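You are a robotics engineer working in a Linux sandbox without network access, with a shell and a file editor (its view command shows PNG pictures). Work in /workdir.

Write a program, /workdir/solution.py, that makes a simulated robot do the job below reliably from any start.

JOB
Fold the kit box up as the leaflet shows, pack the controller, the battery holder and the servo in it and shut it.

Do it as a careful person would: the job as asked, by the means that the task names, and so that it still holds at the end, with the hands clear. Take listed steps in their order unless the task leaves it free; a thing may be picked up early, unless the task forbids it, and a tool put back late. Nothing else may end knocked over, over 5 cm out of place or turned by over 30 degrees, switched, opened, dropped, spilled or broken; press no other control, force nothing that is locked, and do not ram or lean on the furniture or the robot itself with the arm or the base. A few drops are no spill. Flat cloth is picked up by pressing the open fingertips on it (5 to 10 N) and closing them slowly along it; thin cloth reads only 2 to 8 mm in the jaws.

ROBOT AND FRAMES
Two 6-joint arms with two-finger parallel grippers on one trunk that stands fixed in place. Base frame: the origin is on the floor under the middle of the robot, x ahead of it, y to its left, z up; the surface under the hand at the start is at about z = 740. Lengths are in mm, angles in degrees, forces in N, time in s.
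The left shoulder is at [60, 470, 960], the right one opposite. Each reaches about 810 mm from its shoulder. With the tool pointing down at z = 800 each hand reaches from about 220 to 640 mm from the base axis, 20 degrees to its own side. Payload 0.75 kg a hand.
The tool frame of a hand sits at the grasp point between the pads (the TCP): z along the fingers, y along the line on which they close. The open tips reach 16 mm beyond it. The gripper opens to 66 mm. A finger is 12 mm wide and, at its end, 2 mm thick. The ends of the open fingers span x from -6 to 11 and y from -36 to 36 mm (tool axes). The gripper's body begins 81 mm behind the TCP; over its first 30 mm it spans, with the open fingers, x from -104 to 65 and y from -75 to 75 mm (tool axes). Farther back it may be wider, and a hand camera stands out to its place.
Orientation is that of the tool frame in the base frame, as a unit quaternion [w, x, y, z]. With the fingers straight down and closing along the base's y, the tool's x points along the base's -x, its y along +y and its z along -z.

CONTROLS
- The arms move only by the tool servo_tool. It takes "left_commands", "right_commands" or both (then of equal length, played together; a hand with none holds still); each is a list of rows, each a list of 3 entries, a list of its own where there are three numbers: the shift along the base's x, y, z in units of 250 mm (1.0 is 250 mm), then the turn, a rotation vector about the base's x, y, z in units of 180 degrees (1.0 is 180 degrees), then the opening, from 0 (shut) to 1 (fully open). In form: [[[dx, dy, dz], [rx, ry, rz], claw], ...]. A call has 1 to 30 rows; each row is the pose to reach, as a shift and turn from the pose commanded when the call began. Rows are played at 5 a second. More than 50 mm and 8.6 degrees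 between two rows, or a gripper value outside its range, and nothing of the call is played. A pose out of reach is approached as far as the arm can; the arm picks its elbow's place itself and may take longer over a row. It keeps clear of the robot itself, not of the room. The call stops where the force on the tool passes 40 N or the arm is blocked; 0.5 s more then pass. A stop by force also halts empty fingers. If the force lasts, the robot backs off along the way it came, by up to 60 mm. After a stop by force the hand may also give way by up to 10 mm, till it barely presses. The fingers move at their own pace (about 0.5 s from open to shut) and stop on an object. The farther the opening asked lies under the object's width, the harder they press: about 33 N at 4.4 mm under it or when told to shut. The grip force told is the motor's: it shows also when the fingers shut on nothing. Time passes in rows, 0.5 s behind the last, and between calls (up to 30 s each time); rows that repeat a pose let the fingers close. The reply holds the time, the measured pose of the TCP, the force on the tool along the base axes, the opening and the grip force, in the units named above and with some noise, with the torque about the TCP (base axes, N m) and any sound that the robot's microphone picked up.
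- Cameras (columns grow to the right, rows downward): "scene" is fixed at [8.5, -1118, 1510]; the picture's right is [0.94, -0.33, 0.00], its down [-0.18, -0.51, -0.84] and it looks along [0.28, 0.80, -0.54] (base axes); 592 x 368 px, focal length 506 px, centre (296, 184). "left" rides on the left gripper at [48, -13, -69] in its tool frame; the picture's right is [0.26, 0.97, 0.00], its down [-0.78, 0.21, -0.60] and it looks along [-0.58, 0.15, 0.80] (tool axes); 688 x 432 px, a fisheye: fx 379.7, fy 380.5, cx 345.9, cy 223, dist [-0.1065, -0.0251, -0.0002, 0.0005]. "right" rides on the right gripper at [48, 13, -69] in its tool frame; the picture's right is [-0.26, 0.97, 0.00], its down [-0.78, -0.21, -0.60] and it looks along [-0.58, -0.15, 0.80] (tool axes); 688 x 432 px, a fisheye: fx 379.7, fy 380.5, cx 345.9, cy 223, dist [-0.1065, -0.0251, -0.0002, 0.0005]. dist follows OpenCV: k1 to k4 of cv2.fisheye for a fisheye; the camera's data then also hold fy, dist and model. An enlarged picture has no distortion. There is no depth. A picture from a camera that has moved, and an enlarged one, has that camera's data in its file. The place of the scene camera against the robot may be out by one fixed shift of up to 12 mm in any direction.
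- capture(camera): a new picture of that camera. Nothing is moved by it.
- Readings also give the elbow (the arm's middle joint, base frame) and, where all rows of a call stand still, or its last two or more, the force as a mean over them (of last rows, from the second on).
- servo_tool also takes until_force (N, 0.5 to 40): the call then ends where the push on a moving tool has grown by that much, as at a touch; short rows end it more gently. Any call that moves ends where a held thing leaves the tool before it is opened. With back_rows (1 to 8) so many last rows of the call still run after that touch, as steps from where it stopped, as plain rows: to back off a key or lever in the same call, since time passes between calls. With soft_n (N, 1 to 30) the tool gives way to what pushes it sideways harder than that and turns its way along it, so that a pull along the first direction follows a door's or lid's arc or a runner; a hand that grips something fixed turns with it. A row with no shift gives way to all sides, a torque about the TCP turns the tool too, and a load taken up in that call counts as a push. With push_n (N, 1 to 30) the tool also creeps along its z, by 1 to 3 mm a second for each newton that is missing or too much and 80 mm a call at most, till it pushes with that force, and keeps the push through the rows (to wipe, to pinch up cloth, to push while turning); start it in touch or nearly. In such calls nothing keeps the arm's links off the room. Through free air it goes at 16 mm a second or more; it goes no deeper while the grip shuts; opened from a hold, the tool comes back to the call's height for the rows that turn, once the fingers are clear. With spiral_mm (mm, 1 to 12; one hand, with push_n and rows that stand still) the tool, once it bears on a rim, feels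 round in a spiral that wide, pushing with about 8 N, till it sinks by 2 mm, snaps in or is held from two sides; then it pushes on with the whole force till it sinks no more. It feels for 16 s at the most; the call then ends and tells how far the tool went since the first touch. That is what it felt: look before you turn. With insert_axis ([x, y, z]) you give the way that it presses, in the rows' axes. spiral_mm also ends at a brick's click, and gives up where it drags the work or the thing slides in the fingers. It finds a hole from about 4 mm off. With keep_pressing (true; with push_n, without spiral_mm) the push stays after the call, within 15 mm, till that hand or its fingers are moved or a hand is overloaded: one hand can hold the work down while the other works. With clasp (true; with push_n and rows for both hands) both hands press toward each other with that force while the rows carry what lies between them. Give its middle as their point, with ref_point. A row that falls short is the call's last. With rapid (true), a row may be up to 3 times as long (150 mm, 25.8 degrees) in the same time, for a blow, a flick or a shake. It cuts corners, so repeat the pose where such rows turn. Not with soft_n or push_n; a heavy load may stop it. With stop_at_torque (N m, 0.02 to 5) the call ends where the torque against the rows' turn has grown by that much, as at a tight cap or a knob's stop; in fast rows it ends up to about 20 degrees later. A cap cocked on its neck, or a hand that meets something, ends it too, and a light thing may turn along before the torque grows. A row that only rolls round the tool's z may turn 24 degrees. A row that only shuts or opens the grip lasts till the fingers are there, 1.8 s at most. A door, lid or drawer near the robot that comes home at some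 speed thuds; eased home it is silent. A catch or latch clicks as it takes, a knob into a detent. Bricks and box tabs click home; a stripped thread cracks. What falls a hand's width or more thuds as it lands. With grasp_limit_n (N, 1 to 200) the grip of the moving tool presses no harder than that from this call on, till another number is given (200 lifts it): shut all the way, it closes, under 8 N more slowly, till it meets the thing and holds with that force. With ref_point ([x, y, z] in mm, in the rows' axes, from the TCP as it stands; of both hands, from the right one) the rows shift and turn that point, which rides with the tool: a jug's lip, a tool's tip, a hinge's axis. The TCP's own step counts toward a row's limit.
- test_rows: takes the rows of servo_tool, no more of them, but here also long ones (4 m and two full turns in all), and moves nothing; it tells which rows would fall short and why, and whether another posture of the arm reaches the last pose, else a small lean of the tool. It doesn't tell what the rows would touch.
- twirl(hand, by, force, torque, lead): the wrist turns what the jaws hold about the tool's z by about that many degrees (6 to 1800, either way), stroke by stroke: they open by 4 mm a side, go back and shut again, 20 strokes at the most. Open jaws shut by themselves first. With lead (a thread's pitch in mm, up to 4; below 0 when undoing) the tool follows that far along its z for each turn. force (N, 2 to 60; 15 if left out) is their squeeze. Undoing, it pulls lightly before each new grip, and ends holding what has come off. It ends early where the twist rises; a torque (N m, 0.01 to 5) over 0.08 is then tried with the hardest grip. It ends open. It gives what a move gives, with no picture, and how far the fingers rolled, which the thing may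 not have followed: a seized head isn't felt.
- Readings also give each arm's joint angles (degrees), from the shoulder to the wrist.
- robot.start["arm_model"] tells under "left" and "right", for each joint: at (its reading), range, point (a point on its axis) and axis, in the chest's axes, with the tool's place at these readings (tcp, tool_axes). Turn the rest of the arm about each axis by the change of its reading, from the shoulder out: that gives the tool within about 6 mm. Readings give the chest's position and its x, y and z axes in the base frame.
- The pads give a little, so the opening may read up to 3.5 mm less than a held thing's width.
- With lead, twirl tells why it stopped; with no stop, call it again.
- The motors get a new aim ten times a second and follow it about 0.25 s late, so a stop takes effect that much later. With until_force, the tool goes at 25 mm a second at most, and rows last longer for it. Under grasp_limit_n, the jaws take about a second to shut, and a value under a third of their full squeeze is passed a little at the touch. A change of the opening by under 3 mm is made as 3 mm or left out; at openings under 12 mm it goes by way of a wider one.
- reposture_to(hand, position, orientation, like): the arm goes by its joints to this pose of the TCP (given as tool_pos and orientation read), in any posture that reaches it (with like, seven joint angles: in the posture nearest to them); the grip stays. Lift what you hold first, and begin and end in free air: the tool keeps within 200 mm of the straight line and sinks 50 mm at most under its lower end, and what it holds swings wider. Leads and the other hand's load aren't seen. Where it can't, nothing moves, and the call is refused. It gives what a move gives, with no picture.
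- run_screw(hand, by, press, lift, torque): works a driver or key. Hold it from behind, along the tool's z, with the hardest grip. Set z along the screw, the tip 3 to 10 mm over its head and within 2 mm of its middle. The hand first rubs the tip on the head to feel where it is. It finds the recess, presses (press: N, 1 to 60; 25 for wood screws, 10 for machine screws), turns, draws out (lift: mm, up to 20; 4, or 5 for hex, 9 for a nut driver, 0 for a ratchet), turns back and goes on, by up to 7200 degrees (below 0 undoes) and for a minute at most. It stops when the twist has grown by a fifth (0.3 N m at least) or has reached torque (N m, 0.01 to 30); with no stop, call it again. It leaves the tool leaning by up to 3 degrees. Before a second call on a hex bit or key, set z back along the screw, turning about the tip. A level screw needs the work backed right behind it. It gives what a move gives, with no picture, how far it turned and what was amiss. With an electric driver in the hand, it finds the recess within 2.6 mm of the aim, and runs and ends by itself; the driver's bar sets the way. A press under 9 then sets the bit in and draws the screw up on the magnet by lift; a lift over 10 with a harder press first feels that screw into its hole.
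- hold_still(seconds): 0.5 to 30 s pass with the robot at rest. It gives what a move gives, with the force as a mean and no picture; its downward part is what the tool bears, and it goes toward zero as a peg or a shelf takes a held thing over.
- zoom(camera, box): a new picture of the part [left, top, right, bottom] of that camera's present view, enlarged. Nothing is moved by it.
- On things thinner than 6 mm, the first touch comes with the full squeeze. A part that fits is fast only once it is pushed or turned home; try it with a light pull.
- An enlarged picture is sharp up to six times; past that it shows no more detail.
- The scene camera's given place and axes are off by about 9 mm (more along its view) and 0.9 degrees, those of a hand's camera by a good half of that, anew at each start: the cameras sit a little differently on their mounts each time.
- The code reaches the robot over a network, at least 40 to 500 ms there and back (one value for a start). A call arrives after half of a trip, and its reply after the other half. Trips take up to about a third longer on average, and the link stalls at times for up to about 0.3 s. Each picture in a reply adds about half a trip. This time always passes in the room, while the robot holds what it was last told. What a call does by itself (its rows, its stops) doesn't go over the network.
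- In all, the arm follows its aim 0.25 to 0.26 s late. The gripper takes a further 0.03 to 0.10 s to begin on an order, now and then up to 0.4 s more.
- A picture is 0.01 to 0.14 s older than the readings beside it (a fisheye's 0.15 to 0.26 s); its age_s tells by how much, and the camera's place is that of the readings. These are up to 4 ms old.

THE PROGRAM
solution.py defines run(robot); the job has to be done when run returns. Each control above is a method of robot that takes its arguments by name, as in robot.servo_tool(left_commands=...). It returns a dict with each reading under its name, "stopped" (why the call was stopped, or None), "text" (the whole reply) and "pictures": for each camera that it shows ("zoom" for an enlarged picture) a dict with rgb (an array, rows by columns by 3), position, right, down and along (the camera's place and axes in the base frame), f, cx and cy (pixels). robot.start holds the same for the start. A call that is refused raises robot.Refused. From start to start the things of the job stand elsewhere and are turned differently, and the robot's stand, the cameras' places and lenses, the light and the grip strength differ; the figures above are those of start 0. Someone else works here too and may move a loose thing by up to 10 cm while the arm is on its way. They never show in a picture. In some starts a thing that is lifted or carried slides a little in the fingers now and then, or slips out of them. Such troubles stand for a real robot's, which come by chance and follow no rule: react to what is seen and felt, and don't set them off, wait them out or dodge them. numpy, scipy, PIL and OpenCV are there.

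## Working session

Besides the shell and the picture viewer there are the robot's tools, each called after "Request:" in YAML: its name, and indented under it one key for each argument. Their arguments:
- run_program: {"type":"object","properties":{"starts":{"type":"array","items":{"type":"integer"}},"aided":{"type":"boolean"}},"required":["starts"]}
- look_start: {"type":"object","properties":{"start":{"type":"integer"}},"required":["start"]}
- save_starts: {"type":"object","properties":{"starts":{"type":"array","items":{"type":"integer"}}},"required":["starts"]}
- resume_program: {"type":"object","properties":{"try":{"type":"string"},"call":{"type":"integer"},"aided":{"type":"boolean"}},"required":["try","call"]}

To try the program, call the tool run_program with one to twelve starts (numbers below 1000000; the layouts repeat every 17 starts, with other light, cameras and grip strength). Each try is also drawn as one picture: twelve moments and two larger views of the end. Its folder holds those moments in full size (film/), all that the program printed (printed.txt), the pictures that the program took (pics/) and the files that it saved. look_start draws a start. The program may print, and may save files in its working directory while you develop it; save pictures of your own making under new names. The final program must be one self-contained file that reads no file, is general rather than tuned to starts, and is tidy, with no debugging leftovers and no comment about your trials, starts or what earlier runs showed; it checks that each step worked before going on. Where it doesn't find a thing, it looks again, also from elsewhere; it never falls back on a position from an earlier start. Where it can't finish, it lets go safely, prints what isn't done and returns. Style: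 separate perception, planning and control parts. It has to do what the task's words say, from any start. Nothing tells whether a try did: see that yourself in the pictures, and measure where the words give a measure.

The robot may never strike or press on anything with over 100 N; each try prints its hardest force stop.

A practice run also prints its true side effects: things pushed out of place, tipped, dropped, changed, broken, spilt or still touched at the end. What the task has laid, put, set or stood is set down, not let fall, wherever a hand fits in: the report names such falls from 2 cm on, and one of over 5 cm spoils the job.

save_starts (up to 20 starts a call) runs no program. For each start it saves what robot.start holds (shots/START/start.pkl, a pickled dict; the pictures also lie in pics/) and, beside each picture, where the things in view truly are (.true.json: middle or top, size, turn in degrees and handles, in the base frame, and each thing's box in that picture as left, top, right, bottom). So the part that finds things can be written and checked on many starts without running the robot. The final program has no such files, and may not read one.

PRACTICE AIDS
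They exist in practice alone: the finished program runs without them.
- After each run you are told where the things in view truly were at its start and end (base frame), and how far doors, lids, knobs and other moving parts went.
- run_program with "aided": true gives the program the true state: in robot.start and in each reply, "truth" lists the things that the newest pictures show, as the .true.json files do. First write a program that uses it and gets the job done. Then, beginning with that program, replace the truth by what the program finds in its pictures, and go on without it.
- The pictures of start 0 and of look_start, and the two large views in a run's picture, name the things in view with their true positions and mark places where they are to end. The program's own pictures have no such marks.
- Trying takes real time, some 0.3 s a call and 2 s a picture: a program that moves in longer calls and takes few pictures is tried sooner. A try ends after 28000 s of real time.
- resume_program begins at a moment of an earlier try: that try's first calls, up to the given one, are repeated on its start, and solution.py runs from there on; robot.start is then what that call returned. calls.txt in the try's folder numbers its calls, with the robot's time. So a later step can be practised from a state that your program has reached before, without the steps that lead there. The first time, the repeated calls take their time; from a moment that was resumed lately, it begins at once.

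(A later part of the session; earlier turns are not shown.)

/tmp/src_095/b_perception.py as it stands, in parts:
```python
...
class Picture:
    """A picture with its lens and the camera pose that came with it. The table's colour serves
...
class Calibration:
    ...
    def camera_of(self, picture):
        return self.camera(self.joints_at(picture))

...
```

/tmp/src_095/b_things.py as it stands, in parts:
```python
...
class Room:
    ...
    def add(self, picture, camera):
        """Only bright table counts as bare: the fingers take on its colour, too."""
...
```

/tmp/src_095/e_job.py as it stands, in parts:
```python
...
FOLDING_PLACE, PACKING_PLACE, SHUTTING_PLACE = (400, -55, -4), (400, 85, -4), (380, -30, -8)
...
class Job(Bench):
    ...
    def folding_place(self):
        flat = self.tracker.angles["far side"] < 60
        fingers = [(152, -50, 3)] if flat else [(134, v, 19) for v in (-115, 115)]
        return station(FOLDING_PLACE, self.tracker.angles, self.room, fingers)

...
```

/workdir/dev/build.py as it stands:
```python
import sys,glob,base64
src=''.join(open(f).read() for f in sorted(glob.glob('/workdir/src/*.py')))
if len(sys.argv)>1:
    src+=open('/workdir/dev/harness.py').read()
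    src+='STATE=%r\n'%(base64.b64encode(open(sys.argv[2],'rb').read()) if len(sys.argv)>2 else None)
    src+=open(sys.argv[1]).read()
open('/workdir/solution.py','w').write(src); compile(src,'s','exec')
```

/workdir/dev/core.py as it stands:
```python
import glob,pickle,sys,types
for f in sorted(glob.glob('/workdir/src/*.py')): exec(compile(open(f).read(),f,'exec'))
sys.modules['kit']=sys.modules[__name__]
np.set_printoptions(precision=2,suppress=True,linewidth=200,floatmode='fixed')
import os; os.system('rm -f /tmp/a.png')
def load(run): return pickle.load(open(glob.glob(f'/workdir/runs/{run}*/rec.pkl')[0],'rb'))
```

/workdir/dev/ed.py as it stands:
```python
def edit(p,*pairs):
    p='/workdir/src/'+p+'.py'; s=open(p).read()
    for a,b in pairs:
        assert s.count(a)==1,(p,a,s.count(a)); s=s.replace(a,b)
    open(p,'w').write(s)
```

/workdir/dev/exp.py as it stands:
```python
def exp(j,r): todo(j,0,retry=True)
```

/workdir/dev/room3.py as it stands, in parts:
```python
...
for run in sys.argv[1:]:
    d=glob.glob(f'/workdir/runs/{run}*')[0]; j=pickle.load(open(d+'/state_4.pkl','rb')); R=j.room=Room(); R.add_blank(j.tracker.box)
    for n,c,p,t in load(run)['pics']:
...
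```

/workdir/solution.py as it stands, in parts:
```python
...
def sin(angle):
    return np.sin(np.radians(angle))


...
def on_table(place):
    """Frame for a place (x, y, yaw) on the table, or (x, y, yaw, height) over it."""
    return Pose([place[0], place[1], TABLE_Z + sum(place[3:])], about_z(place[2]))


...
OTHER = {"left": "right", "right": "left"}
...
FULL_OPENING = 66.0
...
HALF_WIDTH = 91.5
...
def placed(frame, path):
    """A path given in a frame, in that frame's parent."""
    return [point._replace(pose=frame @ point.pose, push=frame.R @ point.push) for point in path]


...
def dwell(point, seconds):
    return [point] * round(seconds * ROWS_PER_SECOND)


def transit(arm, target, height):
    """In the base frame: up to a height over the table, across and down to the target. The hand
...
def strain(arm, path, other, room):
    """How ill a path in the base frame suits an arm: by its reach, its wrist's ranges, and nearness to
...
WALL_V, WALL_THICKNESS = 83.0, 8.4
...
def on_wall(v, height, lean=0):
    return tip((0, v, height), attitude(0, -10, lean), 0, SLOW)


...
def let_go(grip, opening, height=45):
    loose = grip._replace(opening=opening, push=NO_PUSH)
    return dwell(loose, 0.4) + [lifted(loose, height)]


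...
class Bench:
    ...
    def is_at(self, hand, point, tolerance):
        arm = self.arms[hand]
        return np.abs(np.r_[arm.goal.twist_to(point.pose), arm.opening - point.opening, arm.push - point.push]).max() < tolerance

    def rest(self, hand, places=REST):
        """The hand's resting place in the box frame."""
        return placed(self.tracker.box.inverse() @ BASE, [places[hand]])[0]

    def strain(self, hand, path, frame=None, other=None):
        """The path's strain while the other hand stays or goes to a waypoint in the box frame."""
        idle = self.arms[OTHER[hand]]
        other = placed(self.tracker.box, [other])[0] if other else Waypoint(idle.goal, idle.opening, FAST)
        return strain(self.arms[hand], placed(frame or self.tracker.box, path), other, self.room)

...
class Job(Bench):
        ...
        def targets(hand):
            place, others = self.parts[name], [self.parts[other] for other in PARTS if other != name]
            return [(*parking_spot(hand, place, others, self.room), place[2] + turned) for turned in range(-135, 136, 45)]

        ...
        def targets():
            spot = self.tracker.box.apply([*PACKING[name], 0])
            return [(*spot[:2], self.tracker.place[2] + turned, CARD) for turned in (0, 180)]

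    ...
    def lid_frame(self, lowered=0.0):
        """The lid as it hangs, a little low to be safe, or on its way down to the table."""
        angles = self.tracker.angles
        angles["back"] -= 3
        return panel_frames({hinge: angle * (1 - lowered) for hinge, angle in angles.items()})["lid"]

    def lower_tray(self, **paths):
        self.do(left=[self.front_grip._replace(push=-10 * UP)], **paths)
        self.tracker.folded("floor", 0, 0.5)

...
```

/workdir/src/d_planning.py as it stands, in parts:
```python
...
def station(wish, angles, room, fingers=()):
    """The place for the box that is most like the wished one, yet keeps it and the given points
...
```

View /tmp/a.png

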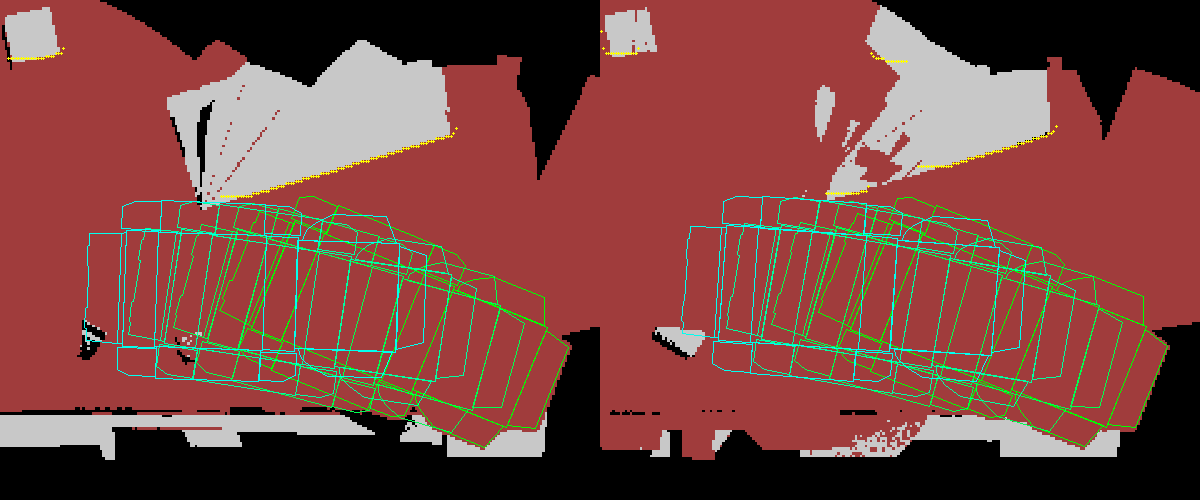

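```bash
cd /workdir/dev; python3 - <<'E'
from ed import edit
edit('b_things',('''        self.foot = minimum_filter1d(median_filter(np.where(stand & behind_table, x, self.FAR).min(0), 11), 7)
''','''        foot = median_filter(np.where(stand & behind_table, x, self.FAR).min(0), 11)
        self.foot = minimum_filter1d(np.minimum(self.drawn_out(foot, -7), self.drawn_out(foot, 7)), 5)

    def drawn_out(self, foot, cells):
        """The foot's line, carried on past one end: the stand's corners are too pointed to show."""
        last, before = np.roll(foot, cells), np.roll(foot, 4 * cells)
        beyond = (foot == self.FAR) & (np.maximum(last, before) < self.FAR)
        return np.where(beyond, last + ((last - before) / 3).clip(-10, 0), foot)
'''))
E
cat > t.py <<'E'
from core import *
import core
class Spy: pass
core.Spy=Spy
o=[]
for run in sys.argv[1:]:
    d=glob.glob(f'/workdir/runs/{run}')[0]; j=pickle.load(open(d+'/state_4.pkl','rb')); R=j.room
    a=j.folding_place(); b=station(PACKING_PLACE,j.tracker.angles,R)
    n,c,p,t=[x for x in load(run)['pics'] if x[1]=='left'][0]; pic=Picture(c,p); R.add(pic,j.calibrations[c].camera_of(pic))
    o.append((int(run.split('start')[1])%17,a.round().astype(int).tolist(),(j.folding_place()-a).round().astype(int).tolist()))
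print(*[f'{l}:{a}{d if any(d) else ""}'.replace(' ','') for l,a,d in sorted(o) if any(d) or a[0]<399])
E
python3 t.py $(ls -d ../runs/079_* ../runs/081_* ../runs/089_* ../runs/096_* | xargs -n1 basename)
```

```text
Traceback (most recent call last):
  File "/workdir/dev/t.py", line 7, in <module>
    d=glob.glob(f'/workdir/runs/{run}')[0]; j=pickle.load(open(d+'/state_4.pkl','rb')); R=j.room
                                                          ~~~~^^^^^^^^^^^^^^^^^^^^^^^
FileNotFoundError: [Errno 2] No such file or directory: '/workdir/runs/079_start102/state_4.pkl'
```

```bash
cd /workdir/dev; python3 t.py $(ls ../runs/0{79,81,89,96}_*/state_4.pkl | cut -d/ -f3)
```

```text
6:[396,-58,-2] 6:[396,-58,-2] 7:[384,-65,2][4,0,0] 7:[388,-65,2] 7:[388,-61,0] 11:[392,-58,-2][-4,-3,2] 11:[392,-58,-2][-4,-3,2] 11:[396,-55,-4][-4,-3,2]
```

```bash
cd /workdir/dev; sed -i 's/self.drawn_out(foot, -7), self.drawn_out(foot, 7)), 5)/self.drawn_out(foot, -11), self.drawn_out(foot, 11)), 7)/; s/clip(-10, 0), foot/clip(-14, 0), foot/; s/np.roll(foot, 4 \* cells)/np.roll(foot, 3 * cells)/; s/(last - before) \/ 3/(last - before) \/ 2/' ../src/b_things.py; python3 t.py $(ls ../runs/0{79,81,89,96}_*/state_4.pkl | cut -d/ -f3)
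```

```text
6:[396,-58,-2] 6:[396,-58,-2] 7:[384,-65,2] 7:[388,-65,2] 7:[388,-61,0] 11:[392,-58,-2][-8,-3,2] 11:[392,-58,-2][-8,-3,2] 11:[396,-55,-4][-8,-6,4]
```

```bash
cd /workdir; grep -l "box has moved" runs/*/printed.txt | wc -l; python3 dev/build.py; python3 - <<'E'
import ast,re
s=open('solution.py').read(); t=ast.parse(s)
names=set()
for n in ast.walk(t):
    if isinstance(n,(ast.FunctionDef,ast.ClassDef)): names.add(n.name)
    if isinstance(n,ast.Name) and isinstance(n.ctx,ast.Store): names.add(n.id)
    if isinstance(n,ast.Attribute) and isinstance(n.ctx,ast.Store): names.add(n.attr)
    if isinstance(n,ast.alias): names.add(n.asname or n.name)
print([n for n in names if len(re.findall(r'\b'+n+r'\b',s))<2], max(map(len,s.split('\n'))), sum(len(l)>130 for l in s.split('\n')))
E
grep -n "#" solution.py | grep -v "# ---" | cut -c1-130; cat src/b_tracking.py
```

```text
0
['run', 'block_diag', '__matmul__', 'FLAP'] 151 6
22:# Models: frames
111:# Models: arms and hands. A hand's pose is that of the point midway between its fingertips.
123:JOINT_STIFFNESS = np.array([58.0, 52.0, 79.0, 21.0, 21.0, 15.0])  # N mm per square degree
219:# Models: the box, as panels that hinge on each other. Outlines are those of the flat blank.
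317:# Perception: pictures and calibration
488:# Perception: the three parts, each found by a coloured mark, and the room on the table
618:# Perception: the box, found by fitting the rims of its panels to the edges of the card
885:# Control
1058:# Planning: paths of the hands, in the box frame unless said otherwise
1437:# Job: looking, moving and holding, as all steps need them
1583:# Job: the steps. Each starts from what is seen and raises Failed unless it has worked.
1655:    # The parts
1756:    # The tray
1952:    # The lid


# ----------------------------------------------------------------------------------------
# Perception: the box, found by fitting the rims of its panels to the edges of the card
# ----------------------------------------------------------------------------------------

class CardEdges:
    """The places in a picture where pale card ends in a brown cut or against the table."""

    TURN_WEIGHT = 25.0

    def __init__(self, picture):
        blue = picture.smooth[..., 2]
        rows, columns = np.nonzero(cv2.Canny(blue.astype(np.uint8), 40, 60, L2gradient=True))
        slope = np.gradient(cv2.GaussianBlur(blue, (0, 0), 1.0))
        normals = -unit(np.stack([slope[1][rows, columns], slope[0][rows, columns]], axis=1))

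        def off_card(inside, near, far, outside):
            def warm(colour):
                ratio = (colour + 1) / (inside + 1)
                return (ratio[..., 2] < 0.75) & (ratio[..., 0] > 1.2 * ratio[..., 2])
            return (near - far)[..., 2] * is_pale(inside) * (warm(far) | warm(outside))

        pixels, peak = strongest_step(picture, np.stack([columns, rows], axis=1), normals, 1.5, off_card)
        keep = (peak > 18) & ~value_at(grown(picture.dark_masses(), 4), pixels)
        self.pixels, self.normals = pixels[keep], normals[keep]
        self.tree = cKDTree(np.hstack([self.pixels, self.TURN_WEIGHT * self.normals]))

    def nearest(self, pixels, normals):
        """For each pixel the nearest like edge: how far along the normal, and how far in all."""
        if not len(self.pixels):
            return np.zeros(len(pixels)), np.full(len(pixels), np.inf)
        index = self.tree.query(np.hstack([pixels, self.TURN_WEIGHT * normals]))[1]
        step = self.pixels[index] - pixels
        across = (step * normals).sum(1)
        beside = np.maximum(np.linalg.norm(step - across[:, None] * normals, axis=1) - 4, 0)
        alike = (self.normals[index] * normals).sum(1) > 0.85
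        return across, np.where(alike, np.hypot(across, beside), np.inf)


class Rims:
    """Points along the outlines of all panels, and which of them a camera can make out."""

    CORNER = np.array([-160, -360])

    def __init__(self):
        self.map = np.full((580, 320), -1, np.int32)
        loops = [(k, panel.outline) for k, panel in enumerate(PANELS.values())]
        for k, outline in loops:
            cv2.fillPoly(self.map, [np.rint(outline[:, :2] - self.CORNER).astype(np.int32)], k)
        loops += [(0, slot) for slot in SLOTS]
        for slot in SLOTS:
            cv2.fillPoly(self.map, [np.rint(slot[:, :2] - self.CORNER).astype(np.int32)], -1)
        samples = [(k, a + unit(b - a) * step, unit(b - a))
                   for k, outline in loops for a, b in zip(outline, np.roll(outline, -1, axis=0))
                   for length in [np.linalg.norm(b - a)] if length > 10
                   for step in np.linspace(4, length - 4, int(length / 5))]
        self.panel, self.points, self.along = map(np.array, zip(*samples))
        self.outward = np.cross(self.along, UP)
        self.cut = self.panel_at(self.points + 1.6 * self.outward) < 0
        self.moved_by = np.array([[hinge in chain_of(name) for hinge in HINGES] for name in PANELS])[self.panel]

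    def panel_at(self, points):
        cell = np.rint(points[:, :2] - self.CORNER).clip(0, np.array(self.map.shape[::-1]) - 1).astype(int)
        return self.map[cell[:, 1], cell[:, 0]]

    def first_card(self, frames, eye, points):
        """The panel that the ray from the eye through each point meets first, or -1, and how far beyond the point."""
        distance = np.linalg.norm(points - eye, axis=1)
        first, nearest = np.full(len(points), -1), np.full(len(points), np.inf)
        for k, frame in enumerate(frames.values()):
            origin, rays = frame.local(eye), (points - eye) @ frame.R / distance[:, None]
            length = (CARD / 2 - origin[2]) / (rays[:, 2] + 1e-9)
            hit = (0 < length) & (length < nearest) & (self.panel_at(origin + length[:, None] * rays) == k)
            first[hit], nearest[hit] = k, length[hit]
        return first, nearest - distance

    def seen_from(self, eye, frames):
        """Indices and places of the rim points that show from the eye, the directions along the rims and
        those away from the pale card. An outer wall that faces the table takes on its colour, so that its
        rim shows only against other card."""
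        pale = np.array([name not in OUTER_WALLS or frame.local(eye)[2] > 0 or frame.R[2, 2] < -0.5
                         for name, frame in frames.items()] + [False])
        R = np.array([frame.R for frame in frames.values()])[self.panel]
        points, along, outward = (np.einsum("nij,nj->ni", R, v) for v in (self.points, self.along, self.outward))
        points += np.array([frame.p for frame in frames.values()])[self.panel]
        back, sign = unit(eye - points), np.where(pale[self.panel], 1, -1)[:, None]
        facing = (back * R[:, :, 2]).sum(1)
        near_side = R[:, :, 2] * np.sign(facing)[:, None] * CARD / 2
        creased = outward * ~self.cut[:, None]
        unhidden = self.first_card(frames, eye, points + near_side - 2 * creased)[1] > -1
        points += sign * near_side + 0.3 * CARD * creased
        before_card = pale[self.first_card(frames, eye, points + 2.5 * outward)[0]]
        shows_cut = self.cut & ((back * outward).sum(1) > 0.25)
        shows = np.where(pale[self.panel], shows_cut | ~before_card, shows_cut & before_card)
        index = np.nonzero(unhidden & (np.abs(facing) > 0.06) & shows)[0]
        return index, points[index], along[index], (sign * outward)[index]


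RIMS = Rims()
Sighting = namedtuple("Sighting", "camera angles information support count")


class BoxFit:
    """Fits the camera's pose in the box frame and the hinge angles to one picture."""

    def __init__(self, picture):
        self.picture, self.edges = picture, CardEdges(picture)
        open_view = is_pale(picture.smooth) | is_table(picture.smooth)
        self.clear = cv2.blur(open_view.astype(np.float32), (21, 21), borderType=cv2.BORDER_CONSTANT) > 0.55

    def match(self, camera, angles):
        """The rim points in clear view, with their distances to the picture's edges."""
        index, points, along, outward = RIMS.seen_from(camera.p, panel_frames(angles))
        pixels, normals = edge_normals(lambda at: self.picture.project(camera.local(at)), points, along, points + outward)
        keep = value_at(self.clear, pixels)
        return index[keep], points[keep], pixels[keep], normals[keep], *self.edges.nearest(pixels[keep], normals[keep])

    def agreement(self, camera, angles, tolerance, hinge=None):
        """Rim points that lie on an edge, less half of those that do not."""
        index, *_, distance = self.match(camera, angles)
        if hinge:
            distance = distance[RIMS.moved_by[index, HINGES.index(hinge)]]
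        return (1.5 * np.exp(-(distance / tolerance) ** 2) - 0.5).sum()

    def refine(self, camera, angles, prior, scales):
        """Robust Gauss-Newton steps; the prior is (camera, angles, information matrix). At the
        finest scale only those panels count of whose rim a good part is found."""
        for scale in scales:
            index, points, pixels, normals, across, distance = self.match(camera, angles)
            slope = np.stack([((self.picture.project(camera.local(points + step)) - pixels) * normals).sum(1)
                              for step in 0.1 * np.eye(3)], axis=1) * 10
            pivots, axes = hinge_lines(panel_frames(angles))
            swing = (np.cross(axes, points[:, None] - pivots) * slope[:, None]).sum(2) * RIMS.moved_by[index]
            J = np.hstack([-slope, -np.radians(np.cross(points - camera.p, slope)), np.radians(swing)])
            noise = 1.0 + (1.0 + 2.0 * ~RIMS.cut[index]) * np.linalg.norm(slope, axis=1) * 0.5
            weight = 1 / (1 + (distance / scale) ** 2) ** 2 / (noise**2 + scale**2 / 4)
            on_edge, panel = distance < 1.0 + 1.2 * np.linalg.norm(slope, axis=1), RIMS.panel[index]
            if scale <= 2:
                weight *= (np.bincount(panel, on_edge - 0.4) > 1.5)[panel]
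            information = J.T @ (J * weight[:, None])
            astray = np.r_[prior[0].twist_to(camera), [angles[name] - prior[1][name] for name in HINGES]]
            step = np.linalg.solve(information + prior[2], J.T @ (weight * across) - prior[2] @ astray)
            camera, angles = camera.nudged(step[:6]), {name: angles[name] + by for name, by in zip(HINGES, step[6:])}
        return Sighting(camera, angles, information, on_edge.sum() / max(len(index), 1), int(on_edge.sum()))

    def sight(self, camera, angles, covariance):
        """The best fit near a guess with the given covariance. Doubtful hinges are tried at all likely
        angles, very doubtful ones that ride on each other in pairs."""
        prior, doubt = (camera, angles, np.linalg.inv(covariance)), dict(zip(HINGES, np.sqrt(np.diag(covariance)[6:])))
        camera, angles, *_ = self.refine(camera, angles, prior, (30, 20, 12, 8))
        groups = [pair for pair in (("front", "inner"), ("back", "lid")) if min(map(doubt.get, pair)) > 12]
        for group in groups + [(name,) for name in HINGES if doubt[name] > 4]:
            spans = [prior[1][name] + np.arange(-2.5 * doubt[name], 2.5 * doubt[name], 3.0 * len(group)) for name in group]
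            tried = [angles] + [{**angles, **dict(zip(group, values))} for values in product(*spans)]
            angles = max(tried, key=lambda guess: self.agreement(camera, guess, 5 * len(group), group[0])
                         - sum(((guess[name] - prior[1][name]) / doubt[name]) ** 2 for name in group))
        return self.refine(camera, angles, prior, (8, 5, 3, 2.5, 2))


FARTHEST_BOX = 570.0


def locate_box(picture, camera, angles, near, yaws):
    """The box's rough place: where, within the arms' reach, its outline best matches the picture laid out on the table."""
    view = top_view(picture, camera)
    pale, table = np.float32(is_pale(view)), np.float32(is_table(view))
    frames, half, best = panel_frames(angles), 100, (-np.inf, None)
    for yaw in yaws:
        box, inside = on_table([*near[:2], yaw]), np.zeros((2 * half + 1,) * 2, np.uint8)
        for name, panel in PANELS.items():
            rays = box.apply(frames[name].apply(panel.outline)) - camera.p
            shadow = camera.p + rays * (TABLE_Z - camera.p[2]) / np.minimum(rays[:, 2:], -20)
            cv2.fillPoly(inside, [np.rint((shadow - box.p)[:, 1::-1] / CELL + half).astype(np.int32)], 1)
        around = grown(inside, 4) & (inside == 0)
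        score = sum(cv2.filter2D(evidence, -1, np.float32(mask), borderType=cv2.BORDER_CONSTANT)
                    for evidence, mask in ((0.3 * pale - table, inside), (table - pale, around)))
        score[TABLE_CELLS[..., 0] > FARTHEST_BOX] = -np.inf
        cell = np.unravel_index(score.argmax(), score.shape)
        if score[cell] > best[0]:
            best = (score[cell], np.array([*TABLE_CELLS[cell][:2], yaw]))
    return best[1]


class Tracker:
    """A Kalman filter over both arms' calibrations, the box's place and its hinge angles."""

    SCATTER = np.diag([1.0] * 3 + [0.25] * 3 + [0.2] * len(HINGES)) ** 2

    def __init__(self, calibrations):
        self.calibrations = calibrations
        own, size = 3 + len(HINGES), len(Calibration.SPREAD)
        self.parts = {name: slice(own + k * size, own + (k + 1) * size) for k, name in enumerate(SIDES)}
        self.x = np.zeros(own + 2 * size)
        self.P = np.diag(np.r_[np.full(own, 0.2), Calibration.SPREAD, Calibration.SPREAD] ** 2)

    @property
    def place(self):
        return self.x[:3].copy()

    @property
    def box(self):
        return on_table(self.x[:3])

    @property
    def angles(self):
        return dict(zip(HINGES, self.x[3:]))

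    def doubt(self, hinge):
        return np.sqrt(np.diag(self.P)[3 + HINGES.index(hinge)])

    def assume(self, index, value, doubt):
        self.x[index], self.P[index], self.P[:, index] = value, 0, 0
        self.P[index, index] = doubt**2

    def moved(self, place, doubt):
        """The box is now within so many mm of the place."""
        for index, share in enumerate((1, 1, 0.35)):
            self.assume(index, place[index], doubt * share)

    def folded(self, hinge, angle, doubt):
        self.assume(3 + HINGES.index(hinge), angle, doubt)

    def expected(self, name, q, x):
        """The camera's pose in the box frame for a state, and the matrix of its and the angles' slopes."""
        def camera(state):
            return on_table(state[:3]).inverse() @ self.calibrations[name].camera(q, state[self.parts[name]])

        pose, H = camera(x), np.eye(len(self.SCATTER), len(x), -3)
        for k in [0, 1, 2, *range(len(x))[self.parts[name]]]:
            H[:6, k] = pose.twist_to(camera(x + 0.01 * (np.arange(len(x)) == k))) * 100
        return pose, H

    def sight(self, fit, q):
        """The best fit to a picture near the present state, with that state."""
        camera, H = self.expected(fit.picture.camera, q, self.x)
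        return fit.sight(camera, self.angles, H @ self.P @ H.T + self.SCATTER), self.x.copy(), self.P.copy()

    def absorb(self, name, q, sighting):
        x = self.x
        for _ in range(2):
            camera, H = self.expected(name, q, x)
            weight = np.linalg.inv(H @ self.P @ H.T + self.SCATTER)
            misfit = np.r_[camera.twist_to(sighting.camera), list(sighting.angles.values()) - x[3:3 + len(HINGES)]]
            x = self.x + self.P @ H.T @ weight @ (misfit + H @ (x - self.x))
        learnt = weight - weight @ np.linalg.inv(weight + sighting.information) @ weight
        self.x, self.P = x, self.P - self.P @ H.T @ learnt @ H @ self.P
        self.P = (self.P + self.P.T) / 2
        for name, part in self.parts.items():
            self.calibrations[name].errors = x[part].copy()

    def update(self, picture):
        """Update from a hand camera's picture and tell whether the box showed. Unless it shows
        clearly where it is expected, all of the picture is searched, as it may have been moved."""
        fit, calibration = BoxFit(picture), self.calibrations[picture.camera]
        q = calibration.joints_at(picture)
        tried = [self.sight(fit, q)]
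        if tried[0][0].count < 35 or tried[0][0].support < 0.65:
            search = partial(locate_box, picture, calibration.camera(q), self.angles)
            place = search(self.place, self.place[2] + np.arange(-42, 43, 6))
            self.moved(search(place, place[2] + np.arange(-6, 7, 2)), 15)
            tried.append(self.sight(fit, q))
        for least, (self.sighting, self.x, self.P) in reversed(list(zip((0.48, 0.7), tried))):
            if self.sighting.count >= max(35, tried[0][0].count) and self.sighting.support >= least:
                self.absorb(picture.camera, q, self.sighting)
                return True
        return False
```

```bash
cd /workdir; grep -n "FLAP\b" src/a_model.py; awk 'length>130{print FILENAME": "$0}' src/*.py; sed -n 215,313p src/a_model.py
```

```text
231:FLAP = 43.4
src/d_planning.py:     return min((np.add(wish, [shift, -HALF_WIDTH * sin(turned), turned]) for shift in np.arange(-80.0, 1, 4) for turned in range(-8, 15, 2)), key=cost)
src/d_planning.py:     return dwell(on_wall(WALL_V, 12), 0.6) + dwell(down, 0.8) + [on_wall(WALL_V, 9)] + let_go(on_wall(WALL_V, 10), FULL_OPENING, 80)
src/e_job.py:         paths = {name: transit(self.arms[name], target, height) for name, target in targets.items() if not self.is_at(name, target, 1)}
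src/e_job.py:         """Moves a part that lies where the box is to be folded. If it is too far for the left hand, the right one passes it on."""
src/e_job.py:         hand, path = min(ways, key=lambda way: sum(self.strain(*way, frame, self.rest(OTHER[way[0]])) for frame in (None, on_table(place))))
src/e_job.py:         self.lower_tray(right=[placed(self.lid_frame(lowered), over)[0] for lowered in (0.3, 0.65, 1)] + over + flat + dwell(flat[-1], 1.6) + back)
    return np.array(points), np.array(along, float), np.array(within, float)


# ----------------------------------------------------------------------------------------
# Models: the box, as panels that hinge on each other. Outlines are those of the flat blank.
# ----------------------------------------------------------------------------------------

CARD = 2.8
HALF_WIDTH = 91.5
HALF_DEPTH = 86.6
WALL = 51.0
EAR_CREASE = 83.2
INNER_CREASE = 144.5
WING_CREASE = 86.8
WING = 42.2
LID = 163.0
FLAP = 43.4
LID_CREASE = HALF_DEPTH + WALL
FLAP_CREASE = LID_CREASE + LID

Panel = namedtuple("Panel", "parent crease outward outline")


def _panel(parent, crease, outward, outline, mirror=1):
    flip = np.array([mirror, 1, 1])
    return Panel(parent, np.array([*crease, CARD / 2]) * flip, np.array([*outward, 0.0]) * flip,
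                 np.array([(*corner, CARD / 2) for corner in outline[::mirror]]) * flip)


def _both_halves(half):
    return half + [(-u, v) for u, v in half[::-1]]


ACROSS = {1: "far", -1: "near"}


def side_name(s):
    return ACROSS[s] + " side"


def ear_name(s, end):
    return ACROSS[s] + (" front ear" if end > 0 else " back ear")


def _panels():
    panels = {
        "floor": _panel(None, (0, HALF_DEPTH), (0, -1), _both_halves([(91.5, -86.6), (91.5, 86.6)])),
        "front": _panel("floor", (0, HALF_DEPTH), (0, 1), _both_halves([(92.5, 86.6), (92.5, 137.6)])),
        "top": _panel("front", (0, LID_CREASE), (0, 1), _both_halves([(88.5, 137.6), (88.2, 144.5)])),
        "inner": _panel("top", (0, INNER_CREASE), (0, 1), _both_halves(
            [(88.2, 144.5), (85.5, 195.4), (67, 195.4), (65, 198.2), (35, 198.2), (33, 195.4)])),
        "back": _panel("floor", (0, -HALF_DEPTH), (0, -1), _both_halves([(91, -137.6), (91, -86.6)])),
        "lid": _panel("back", (0, -LID_CREASE), (0, -1), _both_halves([(86.8, -300.6), (86.8, -137.6)])),
        "flap": _panel("lid", (0, -FLAP_CREASE), (0, -1), _both_halves([(70, -344), (82, -300.6)])),
    }
    for s, name in ACROSS.items():
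        side = side_name(s)
        panels[side] = _panel("floor", (HALF_WIDTH, 0), (1, 0),
                              [(91.5, -83.2), (142.3, -83.2), (142.3, 83.2), (91.5, 83.2)], s)
        panels[ear_name(s, 1)] = _panel(side, (118, EAR_CREASE), (0, 1), [
            (94.7, 83.2), (140, 83.2), (140, 125), (130, 144.5), (94.7, 144.5)], s)
        panels[ear_name(s, -1)] = _panel(side, (118, -EAR_CREASE), (0, -1), [
            (94.7, -142), (130, -142), (140, -122.5), (140, -83.2), (94.7, -83.2)], s)
        panels[name + " wing"] = _panel("lid", (WING_CREASE, -219), (1, 0), [
            (86.8, -295), (129, -278.5), (129, -192), (114, -164), (103.5, -152), (96, -147), (86.8, -145)], s)
    return panels


PANELS = _panels()
HINGES = list(PANELS)
SLOTS = [_panel(None, (0, 0), (0, 1), [(33, 79), (33, 83.5), (67, 83.5), (67, 79)], s).outline for s in (1, -1)]
TRAY_HINGES = [name for name in HINGES if name.endswith(("front", "top", "inner", "side", "ear"))]
OUTER_WALLS = [name for name in HINGES if name.endswith(("front", "back", "side", "wing", "flap"))]


def fold_axis(name):
    outward = PANELS[name].outward
    return np.array([outward[1], -outward[0], 0.0])


def chain_of(name):
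    """A panel and all that lie between it and the table."""
    return [name] + chain_of(PANELS[name].parent) if name else []


def panel_frames(angles):
    """For each panel the motion from the flat blank to its folded place, in the box frame."""
    frames = {}
    for name in HINGES:
        panel = PANELS[name]
        R = turn(angles[name] * fold_axis(name))
        frames[name] = frames.get(panel.parent, Pose()) @ Pose(panel.crease - R @ panel.crease, R)
    return frames


def hinge_lines(frames):
    """A point on each crease and its axis, in the box frame."""
    return (np.array([frames[name].apply(PANELS[name].crease) for name in HINGES]),
            np.array([frames[name].R @ fold_axis(name) for name in HINGES]))
```

```bash
cd /workdir/dev; python3 - <<'E'
from ed import edit
edit('a_model',('from scipy.linalg import block_diag\n',''),('FLAP = 43.4\n',''))
edit('d_planning',('''    return min((np.add(wish, [shift, -HALF_WIDTH * sin(turned), turned]) for shift in np.arange(-80.0, 1, 4) for turned in range(-8, 15, 2)), key=cost)
''','''    changes = product(np.arange(-80.0, 1, 4), range(-8, 15, 2))
    return min((np.add(wish, [shift, -HALF_WIDTH * sin(turned), turned]) for shift, turned in changes), key=cost)
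'''),('''    return dwell(on_wall(WALL_V, 12), 0.6) + dwell(down, 0.8) + [on_wall(WALL_V, 9)] + let_go(on_wall(WALL_V, 10), FULL_OPENING, 80)
''','''    away = [on_wall(WALL_V, 9)] + let_go(on_wall(WALL_V, 10), FULL_OPENING, 80)
    return dwell(on_wall(WALL_V, 12), 0.6) + dwell(down, 0.8) + away
'''))
edit('e_job',('''        paths = {name: transit(self.arms[name], target, height) for name, target in targets.items() if not self.is_at(name, target, 1)}
''','''        paths = {name: transit(self.arms[name], target, height)
                 for name, target in targets.items() if not self.is_at(name, target, 1)}
'''),('''folded. If it is too far for the left hand, the right one passes it on."""''','''folded. If it is too far for the left hand,
        the right one passes it on."""'''),('''        hand, path = min(ways, key=lambda way: sum(self.strain(*way, frame, self.rest(OTHER[way[0]])) for frame in (None, on_table(place))))
''','''        frames = self.tracker.box, on_table(place)
        hand, path = min(ways, key=lambda way: sum(self.strain(*way, frame, self.rest(OTHER[way[0]])) for frame in frames))
'''),('''        self.lower_tray(right=[placed(self.lid_frame(lowered), over)[0] for lowered in (0.3, 0.65, 1)] + over + flat + dwell(flat[-1], 1.6) + back)
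''','''        down = [placed(self.lid_frame(lowered), over)[0] for lowered in (0.3, 0.65, 1)]
        self.lower_tray(right=down + over + flat + dwell(flat[-1], 1.6) + back)
'''),('''            except Failed as trouble:
''','''            except (Failed, self.robot.Refused, np.linalg.LinAlgError) as trouble:
'''))
E
cd ..; python3 dev/build.py dev/exp.py; python3 -c "import ast;ast.parse(open('solution.py').read())"; python3 -c "print([(s,s%17) for s in (300,317,302,303,304,306,308,310)])"
```

```text
[(300, 11), (317, 11), (302, 13), (303, 14), (304, 15), (306, 0), (308, 2), (310, 4)]
```

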